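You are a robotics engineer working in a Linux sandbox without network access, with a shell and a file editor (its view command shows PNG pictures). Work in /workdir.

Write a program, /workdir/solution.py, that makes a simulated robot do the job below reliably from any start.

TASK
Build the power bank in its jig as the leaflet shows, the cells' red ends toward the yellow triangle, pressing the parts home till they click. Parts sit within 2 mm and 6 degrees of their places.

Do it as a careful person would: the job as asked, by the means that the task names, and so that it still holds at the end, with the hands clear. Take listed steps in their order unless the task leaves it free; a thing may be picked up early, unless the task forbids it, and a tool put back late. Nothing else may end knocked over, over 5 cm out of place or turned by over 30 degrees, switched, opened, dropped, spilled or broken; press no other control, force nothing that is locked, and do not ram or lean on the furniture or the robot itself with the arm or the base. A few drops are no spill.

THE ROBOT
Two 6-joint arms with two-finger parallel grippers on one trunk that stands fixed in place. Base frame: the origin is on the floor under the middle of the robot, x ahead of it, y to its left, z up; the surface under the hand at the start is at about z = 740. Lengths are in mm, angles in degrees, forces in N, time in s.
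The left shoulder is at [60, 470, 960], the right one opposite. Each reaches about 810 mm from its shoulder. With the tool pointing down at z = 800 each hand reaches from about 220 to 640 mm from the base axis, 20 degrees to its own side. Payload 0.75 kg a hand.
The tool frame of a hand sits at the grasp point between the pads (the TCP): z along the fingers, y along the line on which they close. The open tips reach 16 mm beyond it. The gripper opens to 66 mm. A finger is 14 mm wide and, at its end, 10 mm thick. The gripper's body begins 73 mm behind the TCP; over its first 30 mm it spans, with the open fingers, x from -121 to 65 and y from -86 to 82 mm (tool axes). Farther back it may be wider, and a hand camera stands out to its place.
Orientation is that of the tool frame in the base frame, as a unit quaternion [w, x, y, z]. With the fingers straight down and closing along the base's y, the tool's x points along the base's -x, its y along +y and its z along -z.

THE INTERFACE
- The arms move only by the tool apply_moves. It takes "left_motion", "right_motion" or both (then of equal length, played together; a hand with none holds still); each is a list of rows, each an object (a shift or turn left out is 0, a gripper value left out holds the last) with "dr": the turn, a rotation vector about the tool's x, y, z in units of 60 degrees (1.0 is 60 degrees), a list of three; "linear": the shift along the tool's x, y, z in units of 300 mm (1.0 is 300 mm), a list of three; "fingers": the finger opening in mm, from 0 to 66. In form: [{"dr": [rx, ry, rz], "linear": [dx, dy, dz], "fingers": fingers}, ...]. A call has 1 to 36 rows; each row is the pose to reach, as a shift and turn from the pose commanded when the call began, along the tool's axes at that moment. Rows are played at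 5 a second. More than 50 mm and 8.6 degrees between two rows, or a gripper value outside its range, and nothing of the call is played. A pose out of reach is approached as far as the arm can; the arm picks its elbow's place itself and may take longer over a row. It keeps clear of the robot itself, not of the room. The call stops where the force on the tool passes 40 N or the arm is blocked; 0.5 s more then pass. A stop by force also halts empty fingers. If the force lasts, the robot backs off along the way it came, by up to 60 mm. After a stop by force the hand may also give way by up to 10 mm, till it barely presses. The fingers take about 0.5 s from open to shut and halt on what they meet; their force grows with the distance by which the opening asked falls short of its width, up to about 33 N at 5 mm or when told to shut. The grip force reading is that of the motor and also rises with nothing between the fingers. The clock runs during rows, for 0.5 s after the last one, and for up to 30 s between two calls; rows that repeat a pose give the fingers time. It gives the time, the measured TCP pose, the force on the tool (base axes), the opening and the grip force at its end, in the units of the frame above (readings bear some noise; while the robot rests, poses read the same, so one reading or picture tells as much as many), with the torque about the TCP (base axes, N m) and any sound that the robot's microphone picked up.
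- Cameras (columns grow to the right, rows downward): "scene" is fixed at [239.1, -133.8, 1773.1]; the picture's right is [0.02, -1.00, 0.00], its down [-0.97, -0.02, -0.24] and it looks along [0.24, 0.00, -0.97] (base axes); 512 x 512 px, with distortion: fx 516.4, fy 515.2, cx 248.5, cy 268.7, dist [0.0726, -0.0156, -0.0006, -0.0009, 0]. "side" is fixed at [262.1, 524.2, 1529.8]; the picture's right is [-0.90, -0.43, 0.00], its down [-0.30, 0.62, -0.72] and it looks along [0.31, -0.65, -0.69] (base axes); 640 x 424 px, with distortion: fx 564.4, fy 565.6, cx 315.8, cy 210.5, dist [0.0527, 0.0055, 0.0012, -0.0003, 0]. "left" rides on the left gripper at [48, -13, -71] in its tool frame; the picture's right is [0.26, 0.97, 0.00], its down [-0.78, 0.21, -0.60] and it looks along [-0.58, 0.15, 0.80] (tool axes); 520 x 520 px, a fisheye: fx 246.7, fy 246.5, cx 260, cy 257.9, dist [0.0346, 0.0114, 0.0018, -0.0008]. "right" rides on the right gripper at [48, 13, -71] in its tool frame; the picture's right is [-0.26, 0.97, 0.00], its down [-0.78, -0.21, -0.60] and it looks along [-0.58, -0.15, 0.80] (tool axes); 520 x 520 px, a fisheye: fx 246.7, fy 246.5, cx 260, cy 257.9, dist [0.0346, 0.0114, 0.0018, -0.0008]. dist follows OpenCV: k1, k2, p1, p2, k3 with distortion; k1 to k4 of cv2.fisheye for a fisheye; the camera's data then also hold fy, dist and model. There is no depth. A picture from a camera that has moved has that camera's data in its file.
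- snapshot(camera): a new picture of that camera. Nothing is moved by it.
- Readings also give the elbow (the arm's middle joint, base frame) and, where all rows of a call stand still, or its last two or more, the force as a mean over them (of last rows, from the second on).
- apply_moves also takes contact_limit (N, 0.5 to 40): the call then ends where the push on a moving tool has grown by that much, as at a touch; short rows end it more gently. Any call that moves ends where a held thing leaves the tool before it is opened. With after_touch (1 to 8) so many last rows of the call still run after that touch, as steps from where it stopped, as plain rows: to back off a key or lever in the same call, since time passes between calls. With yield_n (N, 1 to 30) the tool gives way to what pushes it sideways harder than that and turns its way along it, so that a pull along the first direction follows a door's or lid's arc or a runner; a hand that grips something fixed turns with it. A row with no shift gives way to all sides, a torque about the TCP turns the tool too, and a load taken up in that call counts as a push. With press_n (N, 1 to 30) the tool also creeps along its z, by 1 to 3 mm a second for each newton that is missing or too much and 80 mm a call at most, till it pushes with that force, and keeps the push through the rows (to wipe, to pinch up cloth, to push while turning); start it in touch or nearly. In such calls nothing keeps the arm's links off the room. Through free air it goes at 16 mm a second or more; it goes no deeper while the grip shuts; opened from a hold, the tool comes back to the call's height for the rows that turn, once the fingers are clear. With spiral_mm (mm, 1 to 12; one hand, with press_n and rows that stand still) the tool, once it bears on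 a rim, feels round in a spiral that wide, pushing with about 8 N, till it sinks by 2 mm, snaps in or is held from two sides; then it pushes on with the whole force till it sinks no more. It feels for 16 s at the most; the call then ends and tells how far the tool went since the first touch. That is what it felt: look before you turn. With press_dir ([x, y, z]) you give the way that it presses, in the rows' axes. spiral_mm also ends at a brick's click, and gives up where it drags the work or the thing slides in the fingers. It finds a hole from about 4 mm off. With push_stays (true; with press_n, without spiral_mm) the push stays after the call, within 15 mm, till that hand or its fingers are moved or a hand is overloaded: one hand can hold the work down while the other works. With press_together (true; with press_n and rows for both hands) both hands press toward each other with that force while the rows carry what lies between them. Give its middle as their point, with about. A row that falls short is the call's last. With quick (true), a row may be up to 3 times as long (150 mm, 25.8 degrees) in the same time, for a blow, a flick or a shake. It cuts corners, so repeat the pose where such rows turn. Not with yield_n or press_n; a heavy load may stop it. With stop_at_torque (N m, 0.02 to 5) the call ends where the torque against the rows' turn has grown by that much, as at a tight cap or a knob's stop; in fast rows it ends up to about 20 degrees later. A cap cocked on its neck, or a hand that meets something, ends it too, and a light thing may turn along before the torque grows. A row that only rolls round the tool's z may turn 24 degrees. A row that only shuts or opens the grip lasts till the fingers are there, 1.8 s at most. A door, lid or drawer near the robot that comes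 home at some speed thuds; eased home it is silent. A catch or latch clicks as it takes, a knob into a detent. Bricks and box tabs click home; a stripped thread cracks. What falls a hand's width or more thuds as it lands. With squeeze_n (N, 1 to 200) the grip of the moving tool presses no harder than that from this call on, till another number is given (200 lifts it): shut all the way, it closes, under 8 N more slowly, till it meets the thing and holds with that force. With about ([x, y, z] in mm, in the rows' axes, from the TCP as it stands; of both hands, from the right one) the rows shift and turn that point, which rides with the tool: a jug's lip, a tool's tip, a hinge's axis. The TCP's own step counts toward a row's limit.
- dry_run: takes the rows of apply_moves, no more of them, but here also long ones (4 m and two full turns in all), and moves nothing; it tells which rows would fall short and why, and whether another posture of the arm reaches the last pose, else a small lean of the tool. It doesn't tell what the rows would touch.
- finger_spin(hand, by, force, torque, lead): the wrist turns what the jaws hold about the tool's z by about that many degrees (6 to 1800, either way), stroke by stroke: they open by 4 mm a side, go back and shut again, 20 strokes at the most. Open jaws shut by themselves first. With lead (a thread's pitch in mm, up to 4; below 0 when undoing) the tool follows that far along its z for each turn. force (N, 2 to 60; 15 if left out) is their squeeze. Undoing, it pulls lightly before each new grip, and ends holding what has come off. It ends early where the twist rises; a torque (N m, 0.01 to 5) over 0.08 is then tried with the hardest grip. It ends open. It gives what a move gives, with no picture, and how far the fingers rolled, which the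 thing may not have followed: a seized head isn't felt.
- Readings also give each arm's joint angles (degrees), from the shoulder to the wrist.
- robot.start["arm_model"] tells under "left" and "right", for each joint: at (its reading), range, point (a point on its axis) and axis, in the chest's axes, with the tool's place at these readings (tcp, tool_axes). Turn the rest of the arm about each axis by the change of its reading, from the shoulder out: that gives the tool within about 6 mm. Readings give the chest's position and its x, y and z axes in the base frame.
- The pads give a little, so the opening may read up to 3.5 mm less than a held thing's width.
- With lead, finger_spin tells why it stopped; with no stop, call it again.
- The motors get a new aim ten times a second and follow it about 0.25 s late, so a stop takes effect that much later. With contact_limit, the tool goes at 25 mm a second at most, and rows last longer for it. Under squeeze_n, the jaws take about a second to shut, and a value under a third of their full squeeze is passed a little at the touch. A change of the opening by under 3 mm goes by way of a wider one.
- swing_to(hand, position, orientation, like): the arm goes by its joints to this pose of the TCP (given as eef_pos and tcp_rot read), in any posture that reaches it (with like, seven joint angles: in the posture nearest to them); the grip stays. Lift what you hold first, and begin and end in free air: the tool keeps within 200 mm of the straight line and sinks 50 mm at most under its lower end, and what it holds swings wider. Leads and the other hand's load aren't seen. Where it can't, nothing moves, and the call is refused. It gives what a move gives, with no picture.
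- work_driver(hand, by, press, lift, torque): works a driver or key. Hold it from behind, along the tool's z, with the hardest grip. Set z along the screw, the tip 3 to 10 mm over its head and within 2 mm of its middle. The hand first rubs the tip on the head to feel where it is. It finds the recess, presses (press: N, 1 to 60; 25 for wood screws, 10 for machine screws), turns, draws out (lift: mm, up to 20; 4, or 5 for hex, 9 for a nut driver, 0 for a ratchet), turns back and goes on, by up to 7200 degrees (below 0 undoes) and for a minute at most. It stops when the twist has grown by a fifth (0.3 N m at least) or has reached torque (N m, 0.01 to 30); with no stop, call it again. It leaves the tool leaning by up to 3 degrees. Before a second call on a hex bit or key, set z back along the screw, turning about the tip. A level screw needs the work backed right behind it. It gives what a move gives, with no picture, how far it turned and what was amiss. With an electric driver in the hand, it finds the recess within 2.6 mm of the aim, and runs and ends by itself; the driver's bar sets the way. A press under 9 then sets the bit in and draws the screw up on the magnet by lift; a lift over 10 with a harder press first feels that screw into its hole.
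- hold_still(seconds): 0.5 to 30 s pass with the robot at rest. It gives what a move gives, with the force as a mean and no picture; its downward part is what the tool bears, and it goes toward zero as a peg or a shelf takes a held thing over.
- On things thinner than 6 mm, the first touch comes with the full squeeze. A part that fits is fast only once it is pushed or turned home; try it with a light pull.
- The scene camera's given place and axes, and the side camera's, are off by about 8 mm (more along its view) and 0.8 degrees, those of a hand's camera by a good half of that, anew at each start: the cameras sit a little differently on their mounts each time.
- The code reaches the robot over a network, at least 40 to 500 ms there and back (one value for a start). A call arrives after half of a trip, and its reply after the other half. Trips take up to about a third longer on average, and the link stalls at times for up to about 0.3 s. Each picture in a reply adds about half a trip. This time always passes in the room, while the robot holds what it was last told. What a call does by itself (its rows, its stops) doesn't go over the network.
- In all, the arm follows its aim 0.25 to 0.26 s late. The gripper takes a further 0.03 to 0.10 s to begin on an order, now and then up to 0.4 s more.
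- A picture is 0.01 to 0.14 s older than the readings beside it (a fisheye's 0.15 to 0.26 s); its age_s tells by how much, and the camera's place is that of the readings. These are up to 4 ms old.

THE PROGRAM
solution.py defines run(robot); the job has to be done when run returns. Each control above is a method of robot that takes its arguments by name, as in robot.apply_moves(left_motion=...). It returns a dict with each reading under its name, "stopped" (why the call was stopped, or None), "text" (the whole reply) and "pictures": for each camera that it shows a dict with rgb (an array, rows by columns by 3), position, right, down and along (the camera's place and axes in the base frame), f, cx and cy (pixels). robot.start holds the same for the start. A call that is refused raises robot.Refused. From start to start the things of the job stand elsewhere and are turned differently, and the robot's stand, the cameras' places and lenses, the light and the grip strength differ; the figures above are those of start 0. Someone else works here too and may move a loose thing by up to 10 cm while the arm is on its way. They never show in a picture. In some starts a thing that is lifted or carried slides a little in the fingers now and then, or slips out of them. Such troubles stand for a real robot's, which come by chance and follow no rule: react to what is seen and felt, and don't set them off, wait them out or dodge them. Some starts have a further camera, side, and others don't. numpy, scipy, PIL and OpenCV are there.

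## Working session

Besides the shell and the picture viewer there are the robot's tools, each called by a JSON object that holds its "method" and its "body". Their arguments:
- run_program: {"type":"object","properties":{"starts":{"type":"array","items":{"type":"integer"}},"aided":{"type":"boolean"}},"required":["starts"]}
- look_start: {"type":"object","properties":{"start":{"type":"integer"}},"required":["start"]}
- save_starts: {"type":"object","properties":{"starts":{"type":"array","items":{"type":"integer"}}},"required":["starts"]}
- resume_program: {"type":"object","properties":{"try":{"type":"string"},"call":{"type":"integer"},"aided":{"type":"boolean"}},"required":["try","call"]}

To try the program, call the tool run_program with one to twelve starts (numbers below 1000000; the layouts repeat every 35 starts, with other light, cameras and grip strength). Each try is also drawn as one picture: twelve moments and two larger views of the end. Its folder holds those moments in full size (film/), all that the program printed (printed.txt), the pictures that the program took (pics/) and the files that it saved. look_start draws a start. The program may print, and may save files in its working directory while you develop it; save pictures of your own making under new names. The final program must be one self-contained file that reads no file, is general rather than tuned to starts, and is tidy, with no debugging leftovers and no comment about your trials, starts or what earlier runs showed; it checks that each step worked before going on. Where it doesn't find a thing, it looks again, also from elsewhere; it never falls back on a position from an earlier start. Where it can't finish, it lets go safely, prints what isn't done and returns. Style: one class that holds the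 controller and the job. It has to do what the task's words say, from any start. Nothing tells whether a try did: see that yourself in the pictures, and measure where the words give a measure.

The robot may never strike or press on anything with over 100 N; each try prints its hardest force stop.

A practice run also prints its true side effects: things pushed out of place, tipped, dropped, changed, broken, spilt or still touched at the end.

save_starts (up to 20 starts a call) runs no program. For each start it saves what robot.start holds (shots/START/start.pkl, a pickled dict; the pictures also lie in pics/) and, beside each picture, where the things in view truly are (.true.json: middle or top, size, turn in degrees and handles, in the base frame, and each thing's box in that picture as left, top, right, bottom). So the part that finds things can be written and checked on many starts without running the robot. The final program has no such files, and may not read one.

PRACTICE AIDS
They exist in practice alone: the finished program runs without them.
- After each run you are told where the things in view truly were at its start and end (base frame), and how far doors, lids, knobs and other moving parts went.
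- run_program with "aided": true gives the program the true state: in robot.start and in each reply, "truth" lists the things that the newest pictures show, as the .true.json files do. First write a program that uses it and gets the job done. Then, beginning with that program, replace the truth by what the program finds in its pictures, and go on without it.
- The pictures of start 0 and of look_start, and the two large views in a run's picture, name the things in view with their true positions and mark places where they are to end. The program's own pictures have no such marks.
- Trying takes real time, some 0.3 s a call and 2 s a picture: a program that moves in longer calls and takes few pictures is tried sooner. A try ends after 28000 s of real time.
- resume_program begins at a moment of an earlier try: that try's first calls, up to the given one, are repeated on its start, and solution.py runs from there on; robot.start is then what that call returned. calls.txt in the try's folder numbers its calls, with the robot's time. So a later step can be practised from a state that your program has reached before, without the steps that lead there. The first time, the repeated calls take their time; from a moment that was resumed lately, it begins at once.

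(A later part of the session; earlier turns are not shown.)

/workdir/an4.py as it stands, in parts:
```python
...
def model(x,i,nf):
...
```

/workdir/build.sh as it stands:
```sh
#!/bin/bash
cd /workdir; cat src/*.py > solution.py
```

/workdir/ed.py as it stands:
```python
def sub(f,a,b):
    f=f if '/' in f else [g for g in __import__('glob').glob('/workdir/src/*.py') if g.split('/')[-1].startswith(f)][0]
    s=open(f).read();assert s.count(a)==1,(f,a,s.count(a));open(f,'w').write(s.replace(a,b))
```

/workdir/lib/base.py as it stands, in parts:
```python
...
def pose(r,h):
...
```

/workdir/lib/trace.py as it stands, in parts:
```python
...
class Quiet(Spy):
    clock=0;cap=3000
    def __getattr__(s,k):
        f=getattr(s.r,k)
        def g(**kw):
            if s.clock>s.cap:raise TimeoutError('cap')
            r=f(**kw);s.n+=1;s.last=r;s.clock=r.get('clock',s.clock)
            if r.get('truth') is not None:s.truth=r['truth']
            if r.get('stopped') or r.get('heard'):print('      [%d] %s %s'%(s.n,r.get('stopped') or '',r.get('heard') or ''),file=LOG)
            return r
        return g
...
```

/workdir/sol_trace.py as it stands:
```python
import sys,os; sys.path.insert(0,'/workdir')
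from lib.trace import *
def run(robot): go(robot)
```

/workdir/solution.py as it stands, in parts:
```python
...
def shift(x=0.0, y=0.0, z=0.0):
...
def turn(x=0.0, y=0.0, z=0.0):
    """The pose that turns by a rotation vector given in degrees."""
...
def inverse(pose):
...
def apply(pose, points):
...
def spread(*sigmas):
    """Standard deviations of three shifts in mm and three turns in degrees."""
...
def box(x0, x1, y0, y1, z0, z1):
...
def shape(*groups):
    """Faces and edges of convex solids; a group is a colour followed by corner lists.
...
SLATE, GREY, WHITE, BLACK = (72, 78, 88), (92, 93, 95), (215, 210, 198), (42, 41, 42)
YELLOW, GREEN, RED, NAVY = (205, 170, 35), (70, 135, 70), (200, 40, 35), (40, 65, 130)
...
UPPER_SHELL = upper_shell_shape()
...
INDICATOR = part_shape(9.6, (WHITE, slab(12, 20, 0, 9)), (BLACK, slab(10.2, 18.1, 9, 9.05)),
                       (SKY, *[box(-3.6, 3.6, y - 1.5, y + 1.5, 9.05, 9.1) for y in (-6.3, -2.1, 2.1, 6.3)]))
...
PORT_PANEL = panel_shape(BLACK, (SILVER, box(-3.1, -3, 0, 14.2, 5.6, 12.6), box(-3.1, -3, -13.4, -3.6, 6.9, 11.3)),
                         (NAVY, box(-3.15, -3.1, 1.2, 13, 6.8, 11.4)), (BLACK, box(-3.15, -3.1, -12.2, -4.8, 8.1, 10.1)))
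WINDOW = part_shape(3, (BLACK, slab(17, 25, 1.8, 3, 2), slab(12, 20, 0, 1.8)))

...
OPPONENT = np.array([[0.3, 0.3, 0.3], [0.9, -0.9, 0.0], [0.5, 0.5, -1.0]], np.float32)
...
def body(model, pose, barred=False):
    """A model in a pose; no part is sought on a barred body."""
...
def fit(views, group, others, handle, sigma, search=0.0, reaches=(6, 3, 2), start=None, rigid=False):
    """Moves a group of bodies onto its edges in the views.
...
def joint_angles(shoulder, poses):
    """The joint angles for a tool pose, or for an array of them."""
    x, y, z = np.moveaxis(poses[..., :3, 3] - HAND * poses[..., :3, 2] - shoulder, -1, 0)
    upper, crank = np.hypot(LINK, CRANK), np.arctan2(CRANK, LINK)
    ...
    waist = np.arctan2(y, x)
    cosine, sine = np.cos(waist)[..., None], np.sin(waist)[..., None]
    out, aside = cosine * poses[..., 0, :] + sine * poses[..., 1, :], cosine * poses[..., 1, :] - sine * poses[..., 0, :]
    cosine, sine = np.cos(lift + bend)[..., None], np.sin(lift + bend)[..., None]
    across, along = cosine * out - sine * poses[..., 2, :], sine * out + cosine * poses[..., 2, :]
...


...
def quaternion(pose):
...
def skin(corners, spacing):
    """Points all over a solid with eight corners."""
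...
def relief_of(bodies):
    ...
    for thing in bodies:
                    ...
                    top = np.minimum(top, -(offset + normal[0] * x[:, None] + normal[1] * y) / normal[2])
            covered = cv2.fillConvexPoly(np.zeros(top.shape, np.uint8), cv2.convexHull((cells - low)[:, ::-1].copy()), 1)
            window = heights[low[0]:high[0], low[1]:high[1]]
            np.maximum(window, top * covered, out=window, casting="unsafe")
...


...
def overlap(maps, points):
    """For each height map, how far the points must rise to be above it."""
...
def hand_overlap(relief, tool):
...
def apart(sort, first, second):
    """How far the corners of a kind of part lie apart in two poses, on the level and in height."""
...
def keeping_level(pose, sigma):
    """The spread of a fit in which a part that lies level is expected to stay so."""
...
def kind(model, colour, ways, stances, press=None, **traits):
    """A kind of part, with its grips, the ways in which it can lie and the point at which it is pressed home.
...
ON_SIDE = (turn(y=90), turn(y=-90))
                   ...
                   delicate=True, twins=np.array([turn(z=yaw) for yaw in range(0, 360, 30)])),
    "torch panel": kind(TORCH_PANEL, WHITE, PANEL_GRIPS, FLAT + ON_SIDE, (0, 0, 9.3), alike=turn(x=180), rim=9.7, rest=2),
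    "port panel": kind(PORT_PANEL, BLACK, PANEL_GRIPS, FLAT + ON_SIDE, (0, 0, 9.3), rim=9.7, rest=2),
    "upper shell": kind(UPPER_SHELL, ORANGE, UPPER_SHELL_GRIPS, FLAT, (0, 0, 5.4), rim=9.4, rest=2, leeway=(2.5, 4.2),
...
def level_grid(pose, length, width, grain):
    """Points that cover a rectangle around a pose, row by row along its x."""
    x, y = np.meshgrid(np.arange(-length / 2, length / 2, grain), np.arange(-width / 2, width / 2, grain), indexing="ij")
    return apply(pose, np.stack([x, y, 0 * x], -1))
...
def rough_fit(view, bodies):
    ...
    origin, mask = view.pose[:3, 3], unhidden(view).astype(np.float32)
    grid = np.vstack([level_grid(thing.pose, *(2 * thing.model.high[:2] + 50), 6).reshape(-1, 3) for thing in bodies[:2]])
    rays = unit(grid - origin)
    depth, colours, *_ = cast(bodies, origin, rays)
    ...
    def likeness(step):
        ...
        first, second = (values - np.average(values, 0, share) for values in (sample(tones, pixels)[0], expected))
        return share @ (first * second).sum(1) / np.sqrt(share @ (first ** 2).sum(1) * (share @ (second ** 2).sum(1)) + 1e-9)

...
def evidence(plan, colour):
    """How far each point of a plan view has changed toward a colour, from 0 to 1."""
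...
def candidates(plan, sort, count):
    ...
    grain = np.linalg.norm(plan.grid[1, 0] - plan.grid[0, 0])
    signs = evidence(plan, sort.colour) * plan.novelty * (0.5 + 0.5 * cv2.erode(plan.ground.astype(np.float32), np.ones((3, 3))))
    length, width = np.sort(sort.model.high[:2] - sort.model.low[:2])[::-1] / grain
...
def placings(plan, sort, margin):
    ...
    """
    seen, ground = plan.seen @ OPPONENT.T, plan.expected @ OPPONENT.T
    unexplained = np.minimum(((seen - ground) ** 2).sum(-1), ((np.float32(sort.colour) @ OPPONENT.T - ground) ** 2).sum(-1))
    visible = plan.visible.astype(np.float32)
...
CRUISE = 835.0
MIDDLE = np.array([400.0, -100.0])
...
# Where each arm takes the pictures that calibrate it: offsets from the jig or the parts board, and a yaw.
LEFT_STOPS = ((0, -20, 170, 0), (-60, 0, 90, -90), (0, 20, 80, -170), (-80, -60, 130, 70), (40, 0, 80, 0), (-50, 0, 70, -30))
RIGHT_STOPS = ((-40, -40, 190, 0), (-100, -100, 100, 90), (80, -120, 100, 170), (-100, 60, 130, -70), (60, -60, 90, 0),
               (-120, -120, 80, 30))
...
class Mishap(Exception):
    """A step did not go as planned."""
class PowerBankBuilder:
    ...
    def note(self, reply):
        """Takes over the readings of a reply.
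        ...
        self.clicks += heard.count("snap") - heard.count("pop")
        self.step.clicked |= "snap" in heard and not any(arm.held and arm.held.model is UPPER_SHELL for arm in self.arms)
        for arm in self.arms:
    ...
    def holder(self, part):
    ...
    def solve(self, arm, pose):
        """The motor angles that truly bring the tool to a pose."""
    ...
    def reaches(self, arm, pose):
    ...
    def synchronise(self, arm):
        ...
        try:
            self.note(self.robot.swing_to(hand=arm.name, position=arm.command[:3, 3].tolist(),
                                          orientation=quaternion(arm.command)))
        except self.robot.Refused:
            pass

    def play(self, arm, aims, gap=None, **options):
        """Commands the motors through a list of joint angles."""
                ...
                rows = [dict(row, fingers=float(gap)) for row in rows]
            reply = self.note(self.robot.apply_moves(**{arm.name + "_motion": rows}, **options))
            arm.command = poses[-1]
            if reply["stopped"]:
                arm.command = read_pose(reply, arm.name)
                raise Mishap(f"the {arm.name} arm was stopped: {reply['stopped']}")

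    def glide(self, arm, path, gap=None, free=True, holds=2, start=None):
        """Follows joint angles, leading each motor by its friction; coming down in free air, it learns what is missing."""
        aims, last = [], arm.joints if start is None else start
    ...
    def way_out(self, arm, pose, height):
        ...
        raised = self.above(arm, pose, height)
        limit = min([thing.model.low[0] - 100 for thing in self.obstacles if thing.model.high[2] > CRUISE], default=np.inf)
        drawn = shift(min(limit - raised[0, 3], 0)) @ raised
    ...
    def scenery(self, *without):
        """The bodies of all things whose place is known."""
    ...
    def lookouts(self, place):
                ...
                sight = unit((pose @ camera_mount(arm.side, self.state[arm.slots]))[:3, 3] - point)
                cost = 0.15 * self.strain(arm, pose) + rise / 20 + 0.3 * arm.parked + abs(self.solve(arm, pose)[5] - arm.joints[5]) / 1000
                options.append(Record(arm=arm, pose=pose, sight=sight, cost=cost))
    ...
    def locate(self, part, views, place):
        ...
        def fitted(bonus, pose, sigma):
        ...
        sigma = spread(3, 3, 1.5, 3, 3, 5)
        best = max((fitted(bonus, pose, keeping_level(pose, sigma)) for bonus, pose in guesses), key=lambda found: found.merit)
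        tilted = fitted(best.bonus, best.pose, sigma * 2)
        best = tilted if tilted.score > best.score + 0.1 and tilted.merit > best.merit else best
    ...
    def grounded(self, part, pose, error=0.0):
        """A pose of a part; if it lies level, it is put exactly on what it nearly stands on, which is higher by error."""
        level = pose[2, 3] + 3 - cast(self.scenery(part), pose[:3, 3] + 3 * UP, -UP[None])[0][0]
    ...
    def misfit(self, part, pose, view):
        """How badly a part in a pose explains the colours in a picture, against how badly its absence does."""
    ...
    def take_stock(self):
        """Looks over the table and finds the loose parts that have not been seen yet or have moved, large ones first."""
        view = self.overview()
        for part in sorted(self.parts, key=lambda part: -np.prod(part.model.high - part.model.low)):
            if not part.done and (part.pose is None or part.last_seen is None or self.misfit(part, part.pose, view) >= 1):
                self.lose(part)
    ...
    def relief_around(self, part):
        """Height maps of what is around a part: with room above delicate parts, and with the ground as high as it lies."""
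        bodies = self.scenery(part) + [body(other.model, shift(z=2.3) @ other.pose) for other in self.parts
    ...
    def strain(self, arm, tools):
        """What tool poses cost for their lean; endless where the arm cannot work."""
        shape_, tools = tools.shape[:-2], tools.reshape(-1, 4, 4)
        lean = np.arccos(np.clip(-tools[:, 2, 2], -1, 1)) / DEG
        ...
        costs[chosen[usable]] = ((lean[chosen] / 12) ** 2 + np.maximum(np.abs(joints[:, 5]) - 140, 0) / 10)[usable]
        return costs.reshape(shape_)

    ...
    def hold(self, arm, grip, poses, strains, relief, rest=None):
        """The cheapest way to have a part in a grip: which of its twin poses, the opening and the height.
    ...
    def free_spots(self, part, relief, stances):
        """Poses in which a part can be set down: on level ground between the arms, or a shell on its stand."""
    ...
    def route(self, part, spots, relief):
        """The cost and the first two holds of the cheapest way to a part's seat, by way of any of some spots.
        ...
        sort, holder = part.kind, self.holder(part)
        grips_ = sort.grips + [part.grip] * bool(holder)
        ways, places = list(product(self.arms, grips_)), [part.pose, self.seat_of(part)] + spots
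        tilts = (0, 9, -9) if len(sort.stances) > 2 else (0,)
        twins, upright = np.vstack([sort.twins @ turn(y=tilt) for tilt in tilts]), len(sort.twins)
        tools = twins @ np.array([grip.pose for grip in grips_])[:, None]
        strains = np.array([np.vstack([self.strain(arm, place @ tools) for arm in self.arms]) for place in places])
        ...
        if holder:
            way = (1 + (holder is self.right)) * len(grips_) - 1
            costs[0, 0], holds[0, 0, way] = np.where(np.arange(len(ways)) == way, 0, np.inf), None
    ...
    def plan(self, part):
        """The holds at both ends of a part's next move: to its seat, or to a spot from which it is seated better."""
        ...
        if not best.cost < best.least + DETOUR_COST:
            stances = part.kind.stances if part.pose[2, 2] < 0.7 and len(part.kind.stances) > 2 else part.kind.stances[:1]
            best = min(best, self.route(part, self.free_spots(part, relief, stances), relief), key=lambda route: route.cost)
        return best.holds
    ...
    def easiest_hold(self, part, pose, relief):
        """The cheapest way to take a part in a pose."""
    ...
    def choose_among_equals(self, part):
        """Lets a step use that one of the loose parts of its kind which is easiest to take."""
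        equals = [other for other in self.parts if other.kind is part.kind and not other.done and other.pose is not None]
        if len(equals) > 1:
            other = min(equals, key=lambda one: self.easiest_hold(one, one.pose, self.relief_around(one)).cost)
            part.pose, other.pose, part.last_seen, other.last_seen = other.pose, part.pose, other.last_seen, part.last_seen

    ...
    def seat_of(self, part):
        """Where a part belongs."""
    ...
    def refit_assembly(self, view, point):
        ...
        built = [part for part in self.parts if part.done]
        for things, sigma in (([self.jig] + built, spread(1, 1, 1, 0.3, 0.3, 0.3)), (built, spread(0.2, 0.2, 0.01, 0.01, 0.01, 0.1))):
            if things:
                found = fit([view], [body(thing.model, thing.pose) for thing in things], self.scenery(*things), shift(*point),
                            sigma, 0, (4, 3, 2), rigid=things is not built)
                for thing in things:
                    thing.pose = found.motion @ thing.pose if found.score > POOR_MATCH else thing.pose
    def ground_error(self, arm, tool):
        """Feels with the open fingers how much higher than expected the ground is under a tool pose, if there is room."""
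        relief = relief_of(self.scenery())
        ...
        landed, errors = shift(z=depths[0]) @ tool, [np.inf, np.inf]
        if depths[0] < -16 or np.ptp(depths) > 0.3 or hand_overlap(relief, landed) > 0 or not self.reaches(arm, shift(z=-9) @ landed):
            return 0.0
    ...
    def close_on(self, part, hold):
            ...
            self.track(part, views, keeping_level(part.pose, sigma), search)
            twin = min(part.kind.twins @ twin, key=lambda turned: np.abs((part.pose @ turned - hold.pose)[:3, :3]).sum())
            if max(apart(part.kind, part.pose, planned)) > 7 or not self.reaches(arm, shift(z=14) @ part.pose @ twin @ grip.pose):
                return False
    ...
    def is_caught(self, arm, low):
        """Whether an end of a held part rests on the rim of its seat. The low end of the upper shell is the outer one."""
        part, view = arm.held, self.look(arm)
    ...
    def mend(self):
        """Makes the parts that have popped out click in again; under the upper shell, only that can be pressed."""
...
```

```bash
cd /workdir; ./py - <<'EOF'
from ed import sub
sub('c_','''                         (NAVY, box(-3.15, -3.1, 1.2, 13, 6.8, 11.4)), (BLACK, box(-3.15, -3.1, -12.2, -4.8, 8.1, 10.1)))''',
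'''                         (NAVY, box(-3.15, -3.1, 1.2, 13, 6.8, 11.4)),
                         (BLACK, box(-3.15, -3.1, -12.2, -4.8, 8.1, 10.1)))''')
sub('e_','''    out, aside = cosine * poses[..., 0, :] + sine * poses[..., 1, :], cosine * poses[..., 1, :] - sine * poses[..., 0, :]
''','''    out = cosine * poses[..., 0, :] + sine * poses[..., 1, :]
    aside = cosine * poses[..., 1, :] - sine * poses[..., 0, :]
''')
sub('f_','''            covered = cv2.fillConvexPoly(np.zeros(top.shape, np.uint8), cv2.convexHull((cells - low)[:, ::-1].copy()), 1)
''','''            hull = cv2.convexHull((cells - low)[:, ::-1].copy())
            covered = cv2.fillConvexPoly(np.zeros(top.shape, np.uint8), hull, 1)
''')
sub('f_','''FLAT + ON_SIDE, (0, 0, 9.3), alike=turn(x=180), rim=9.7, rest=2),''','''FLAT + ON_SIDE, (0, 0, 9.3), alike=turn(x=180), rim=9.7,
                        rest=2),''')
sub('g_','''    x, y = np.meshgrid(np.arange(-length / 2, length / 2, grain), np.arange(-width / 2, width / 2, grain), indexing="ij")''',
'''    x, y = np.meshgrid(*[np.arange(-size / 2, size / 2, grain) for size in (length, width)], indexing="ij")''')
sub('g_','''    grid = np.vstack([level_grid(thing.pose, *(2 * thing.model.high[:2] + 50), 6).reshape(-1, 3) for thing in bodies[:2]])''',
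'''    grid = np.vstack([level_grid(thing.pose, *(2 * thing.model.high[:2] + 50), 6).reshape(-1, 3)
                      for thing in bodies[:2]])''')
sub('g_','''        return share @ (first * second).sum(1) / np.sqrt(share @ (first ** 2).sum(1) * (share @ (second ** 2).sum(1)) + 1e-9)''',
'''        scale = np.sqrt(share @ (first ** 2).sum(1) * (share @ (second ** 2).sum(1)) + 1e-9)
        return share @ (first * second).sum(1) / scale''')
sub('g_','''    signs = evidence(plan, sort.colour) * plan.novelty * (0.5 + 0.5 * cv2.erode(plan.ground.astype(np.float32), np.ones((3, 3))))''',
'''    bare = cv2.erode(plan.ground.astype(np.float32), np.ones((3, 3)))
    signs = evidence(plan, sort.colour) * plan.novelty * (0.5 + 0.5 * bare)''')
sub('g_','''    seen, ground = plan.seen @ OPPONENT.T, plan.expected @ OPPONENT.T
    unexplained = np.minimum(((seen - ground) ** 2).sum(-1), ((np.float32(sort.colour) @ OPPONENT.T - ground) ** 2).sum(-1))''',
'''    seen, ground, own = (np.float32(colours) @ OPPONENT.T for colours in (plan.seen, plan.expected, sort.colour))
    unexplained = np.minimum(((seen - ground) ** 2).sum(-1), ((own - ground) ** 2).sum(-1))''')
sub('h_','''LEFT_STOPS = ((0, -20, 170, 0), (-60, 0, 90, -90), (0, 20, 80, -170), (-80, -60, 130, 70), (40, 0, 80, 0), (-50, 0, 70, -30))''',
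'''LEFT_STOPS = ((0, -20, 170, 0), (-60, 0, 90, -90), (0, 20, 80, -170), (-80, -60, 130, 70), (40, 0, 80, 0),
              (-50, 0, 70, -30))''')
sub('h_','''        self.step.clicked |= "snap" in heard and not any(arm.held and arm.held.model is UPPER_SHELL for arm in self.arms)''',
'''        covering = any(arm.held and arm.held.model is UPPER_SHELL for arm in self.arms)
        self.step.clicked |= "snap" in heard and not covering''')
sub('h_','''"""Follows joint angles, leading each motor by its friction; coming down in free air, it learns what is missing."""''',
'''"""Follows joint angles, leading each motor by its friction; coming down in free air, it learns the rest."""''')
sub('h_','''        limit = min([thing.model.low[0] - 100 for thing in self.obstacles if thing.model.high[2] > CRUISE], default=np.inf)''',
'''        limit = min([np.inf] + [thing.model.low[0] - 100 for thing in self.obstacles if thing.model.high[2] > CRUISE])''')
sub('h_','''            reply = self.note(self.robot.apply_moves(**{arm.name + "_motion": rows}, **options))
''','''            try:
                reply = self.note(self.robot.apply_moves(**{arm.name + "_motion": rows}, **options))
            except self.robot.Refused as refusal:
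                raise Mishap(f"a move of the {arm.name} arm was refused: {refusal}") from refusal
''')
sub('h_','''        try:
            self.note(self.robot.swing_to(hand=arm.name, position=arm.command[:3, 3].tolist(),
                                          orientation=quaternion(arm.command)))
        except self.robot.Refused:
            pass
''','''        with suppress(self.robot.Refused):
            self.note(self.robot.swing_to(hand=arm.name, position=arm.command[:3, 3].tolist(),
                                          orientation=quaternion(arm.command)))
''')
sub('i_','''                cost = 0.15 * self.strain(arm, pose) + rise / 20 + 0.3 * arm.parked + abs(self.solve(arm, pose)[5] - arm.joints[5]) / 1000''',
'''                roll = abs(self.solve(arm, pose)[5] - arm.joints[5])
                cost = 0.15 * self.strain(arm, pose) + rise / 20 + 0.3 * arm.parked + roll / 1000''')
sub('i_','''        best = max((fitted(bonus, pose, keeping_level(pose, sigma)) for bonus, pose in guesses), key=lambda found: found.merit)''',
'''        best = max((fitted(bonus, pose, keeping_level(pose, sigma)) for bonus, pose in guesses),
                   key=lambda found: found.merit)''')
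sub('i_','''"""A pose of a part; if it lies level, it is put exactly on what it nearly stands on, which is higher by error."""''',
'''"""A pose of a part; if it lies level, it is put on what it nearly stands on, which is higher by error."""''')
sub('i_','''"""Looks over the table and finds the loose parts that have not been seen yet or have moved, large ones first."""''',
'''"""Looks over the table and finds the loose parts that are not yet seen or have moved, large ones first."""''')
sub('i_','''            if not part.done and (part.pose is None or part.last_seen is None or self.misfit(part, part.pose, view) >= 1):''',
'''            unseen = part.pose is None or part.last_seen is None
            if not part.done and (unseen or self.misfit(part, part.pose, view) >= 1):''')
sub('j_','''"""Height maps of what is around a part: with room above delicate parts, and with the ground as high as it lies."""''',
'''"""Height maps of what is around a part, with room above delicate parts and the ground as high as it lies."""''')
sub('j_','shape_, tools = tools.shape[:-2]','layout, tools = tools.shape[:-2]')
sub('j_','costs.reshape(shape_)','costs.reshape(layout)')
sub('j_','grips_ = sort.grips','choice = sort.grips')
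sub('j_','product(self.arms, grips_)','product(self.arms, choice)')
sub('j_','for grip in grips_]','for grip in choice]')
sub('j_','len(grips_) - 1','len(choice) - 1')
sub('j_','''            stances = part.kind.stances if part.pose[2, 2] < 0.7 and len(part.kind.stances) > 2 else part.kind.stances[:1]
            best = min(best, self.route(part, self.free_spots(part, relief, stances), relief), key=lambda route: route.cost)''',
'''            toppled = part.pose[2, 2] < 0.7 and len(part.kind.stances) > 2
            spots = self.free_spots(part, relief, part.kind.stances if toppled else part.kind.stances[:1])
            best = min(best, self.route(part, spots, relief), key=lambda route: route.cost)''')
sub('j_','''            part.pose, other.pose, part.last_seen, other.last_seen = other.pose, part.pose, other.last_seen, part.last_seen''',
'''            part.pose, other.pose = other.pose, part.pose
            part.last_seen, other.last_seen = other.last_seen, part.last_seen''')
sub('j_','''        equals = [other for other in self.parts if other.kind is part.kind and not other.done and other.pose is not None]''',
'''        equals = [one for one in self.parts if one.kind is part.kind and not one.done and one.pose is not None]''')
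sub('k_','''        for things, sigma in (([self.jig] + built, spread(1, 1, 1, 0.3, 0.3, 0.3)), (built, spread(0.2, 0.2, 0.01, 0.01, 0.01, 0.1))):
            if things:
                found = fit([view], [body(thing.model, thing.pose) for thing in things], self.scenery(*things), shift(*point),
                            sigma, 0, (4, 3, 2), rigid=things is not built)''',
'''        for things, sigma in (([self.jig] + built, spread(1, 1, 1, 0.3, 0.3, 0.3)),
                              (built, spread(0.2, 0.2, 0.01, 0.01, 0.01, 0.1))):
            if things:
                group, others = [body(thing.model, thing.pose) for thing in things], self.scenery(*things)
                found = fit([view], group, others, shift(*point), sigma, 0, (4, 3, 2), rigid=things is not built)''')
sub('k_','''"""Feels with the open fingers how much higher than expected the ground is under a tool pose, if there is room."""''',
'''"""Feels with the open fingers, if there is room, how much higher than expected the ground under a pose is."""''')
sub('k_','''        if depths[0] < -16 or np.ptp(depths) > 0.3 or hand_overlap(relief, landed) > 0 or not self.reaches(arm, shift(z=-9) @ landed):''',
'''        cramped = np.ptp(depths) > 0.3 or hand_overlap(relief, landed) > 0
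        if cramped or depths[0] < -16 or not self.reaches(arm, shift(z=-9) @ landed):''')
sub('k_','''            twin = min(part.kind.twins @ twin, key=lambda turned: np.abs((part.pose @ turned - hold.pose)[:3, :3]).sum())
            if max(apart(part.kind, part.pose, planned)) > 7 or not self.reaches(arm, shift(z=14) @ part.pose @ twin @ grip.pose):''',
'''            twin = min(part.kind.twins @ twin, key=lambda one: np.abs((part.pose @ one - hold.pose)[:3, :3]).sum())
            moved = max(apart(part.kind, part.pose, planned)) > 7
            if moved or not self.reaches(arm, shift(z=14) @ part.pose @ twin @ grip.pose):''')
sub('k_','''"""Whether an end of a held part rests on the rim of its seat. The low end of the upper shell is the outer one."""''',
'''"""Whether an end of a held part rests on its seat's rim; the upper shell is then aimed toward its high end."""''') if 0 else None
EOF
./build.sh; for l in $(awk 'length>120{print FNR}' solution.py); do sed -n ${l}p solution.py; done
```

```text
        """Whether an end of a held part rests on the rim of its seat. The low end of the upper shell is the outer one."""
        on_trial = not blocked and part.doubtful and sort.alike is not None and hold.rise < 2.5 and self.step.refusals < 4
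        """Rolls a cell under the fingertips, away from what it lies against or nearer; tells whether there was a way."""
                effort = min(self.easiest_hold(part, rolled, relief).cost, 60 + np.linalg.norm(rolled[:2, 3] - MIDDLE) / 10)
            tool = shift(z=overlap(relief[:1], apply(pose, skin(part.model.corners, 2)))[0]) @ pose @ inverse(part.in_hand)
        return not self.holder(part) and (np.array(apart(part.kind, part.pose, self.seat_of(part))) < part.kind.leeway).all()
```

```bash
cd /workdir; ./py - <<'EOF'
from ed import sub
sub('k_','''"""Whether an end of a held part rests on the rim of its seat. The low end of the upper shell is the outer one."""''',
'''"""Whether an end of a held part rests on its seat's rim; the upper shell's aim shifts toward its high end."""''')
sub('k_','''        on_trial = not blocked and part.doubtful and sort.alike is not None and hold.rise < 2.5 and self.step.refusals < 4''',
'''        uncertain = part.doubtful and sort.alike is not None and self.step.refusals < 4
        on_trial = uncertain and not blocked and hold.rise < 2.5''')
sub('k_','''"""Rolls a cell under the fingertips, away from what it lies against or nearer; tells whether there was a way."""''',
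'''"""Rolls a cell under the fingertips, off what it lies against or nearer; tells whether there was a way."""''')
sub('k_','''                effort = min(self.easiest_hold(part, rolled, relief).cost, 60 + np.linalg.norm(rolled[:2, 3] - MIDDLE) / 10)''',
'''                distance = np.linalg.norm(rolled[:2, 3] - MIDDLE)
                effort = min(self.easiest_hold(part, rolled, relief).cost, 60 + distance / 10)''')
sub('k_','''            tool = shift(z=overlap(relief[:1], apply(pose, skin(part.model.corners, 2)))[0]) @ pose @ inverse(part.in_hand)''',
'''            pose = shift(z=overlap(relief[:1], apply(pose, skin(part.model.corners, 2)))[0]) @ pose
            tool = pose @ inverse(part.in_hand)''')
sub('l_','''        return not self.holder(part) and (np.array(apart(part.kind, part.pose, self.seat_of(part))) < part.kind.leeway).all()''',
'''        near = np.less(apart(part.kind, part.pose, self.seat_of(part)), part.kind.leeway).all()
        return near and not self.holder(part)''')
sub('l_','''        if self.loose > 0 and self.parts[6].done:''','''        if self.needs_mending():''')
sub('l_','''                if self.parts[6].done:
                    self.mend()''','''                if self.needs_mending():
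                    self.mend()''')
sub('l_','''    def make_way(self, part):''','''    def needs_mending(self):
        """Whether a part has popped out, once the indicator is there to press the charge board by."""
        return self.loose > 0 and any(part.done and part.model is INDICATOR for part in self.parts)

    def make_way(self, part):''')
EOF
./build.sh; awk 'length>120{print FNR}' solution.py; ./py - <<'EOF'
import ast,re
src=open('/workdir/solution.py').read();t=ast.parse(src)
names=[n.name for n in ast.walk(t) if isinstance(n,(ast.FunctionDef,ast.ClassDef))]+[x.id for n in t.body if isinstance(n,ast.Assign) for tg in n.targets for x in ast.walk(tg) if isinstance(x,ast.Name)]
print('unused',[n for n in names if len(re.findall(r'\b'+n+r'\b',src))<2])
import builtins
glob={x.id for n in ast.walk(t) for x in [n] if isinstance(x,ast.Name) and isinstance(x.ctx,ast.Store)}|set(names)|{a.arg for a in ast.walk(t) if isinstance(a,ast.arg)}|{(a.asname or a.name) for n in t.body if isinstance(n,(ast.Import,ast.ImportFrom)) for a in n.names}|{h.name for h in ast.walk(t) if isinstance(h,ast.ExceptHandler)}
print('undefined',{x.id for x in ast.walk(t) if isinstance(x,ast.Name) and x.id not in glob and not hasattr(builtins,x.id)})
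EOF
./py t31.py | cut -c1-150 | head -6; ./py t8.py 2>&1 | cut -c1-150; grep -n "def true_things" -A8 lib/dev.py; grep -n "class Spy" -A8 lib/dev.py
```

```text
unused ['__init__']
undefined set()
039_start14 upper shell [340.84 126.6  754.33 -16.42   0.49   5.39] None 1.0
038_start11 lower shell [ 335.02  122.66  755.4     0.1   -29.92 -177.13] left w2.9 g8.0 take 2.6 lean 19 gap 11 leave 0.0 lean 0 rise 0.0 SEAT 0.4
039_start29 upper shell [348.4  -28.29 754.35 -17.15   0.54   3.5 ] None 0.9
039_start15 lower shell [372.8   -9.3  756.9   29.    -0.23  -0.88] right w2.9 g8.0 take 5.8 lean 29 gap 11 leave 0.0 lean 0 rise 0.0 (array([332., -6
039_start27 button [ 590.5 -441.7  747.5    0.     0.    30. ] right w9 g0.0 take 0.0 lean 0 gap 25 leave 0.9 lean 0 rise 1.4 SEAT 0.1
cell 788>810>809 (0.3s) | cell 785>816>809 (0.1s) | charge 785>809>807 (0.1s) | indica 790>815>815 (0.1s) | button 780>820>820 (0.1s) | 
025 21 port panel [220.5  104.2  743.   -32.08  85.79  32.08]
  plan None 1.6
  turning 4.444444444444442 left 36.02797041806231 3.1
025 5 port panel [217.   224.   743.    30.52  86.19 -30.52]
  plan None 1.6
  turning 4.750000000000005 left 52.42218249294202 2.7
025 18 cell [388.45  33.86 780.84   6.87  -0.17  -0.85]
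  plan left w18 g0.0 take 0.3 lean 7 gap 34 leave 4.3 lean 8 rise 8.6 SEAT 0.3
31:def true_things(robot):
32-    t=robot.truth;return t['things'] if isinstance(t,dict) else t
33-TRUE_NAME={'cell':'lithium cell','indicator':'charge indicator','button':'power button','window':'indicator window'}
34-def shot_things(s):
35-    import json
36-    th={}
37-    for f in glob.glob(f'/workdir/shots/{s%35}/pics/*.true.json'):
38-        for t in json.load(open(f))['things']: th[(t['name'],tuple(t['centre']))]=t
39-    return list(th.values())
18:class Spy:
19-    def __init__(s,robot):s.r=robot;s.start=robot.start;s.Refused=robot.Refused;s.n=0;s.keys=set();s.last=robot.start;s.truth=robot.start.get('truth')
20-    def __getattr__(s,k):
21-        f=getattr(s.r,k)
22-        def g(**kw):
23-            r=f(**kw);s.n+=1;s.last=r
24-            if r.get('truth') is not None:s.truth=r['truth']
25-            extra=[l for l in r.get('text','').split('\n') if l and not l.startswith(('clock','left','right','chest'))]
26-            new=set(r)-s.keys;s.keys|=new
```

```bash
cd /workdir; cp solution.py sol_full_040.py; cp sol_trace.py solution.py; sed -i 's/clock=0;cap=3000/clock=0;cap=3200/' lib/trace.py; df -h /workdir | tail -1
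```

```text
/dev/vda        252G  8.1G   74G  10% /
```

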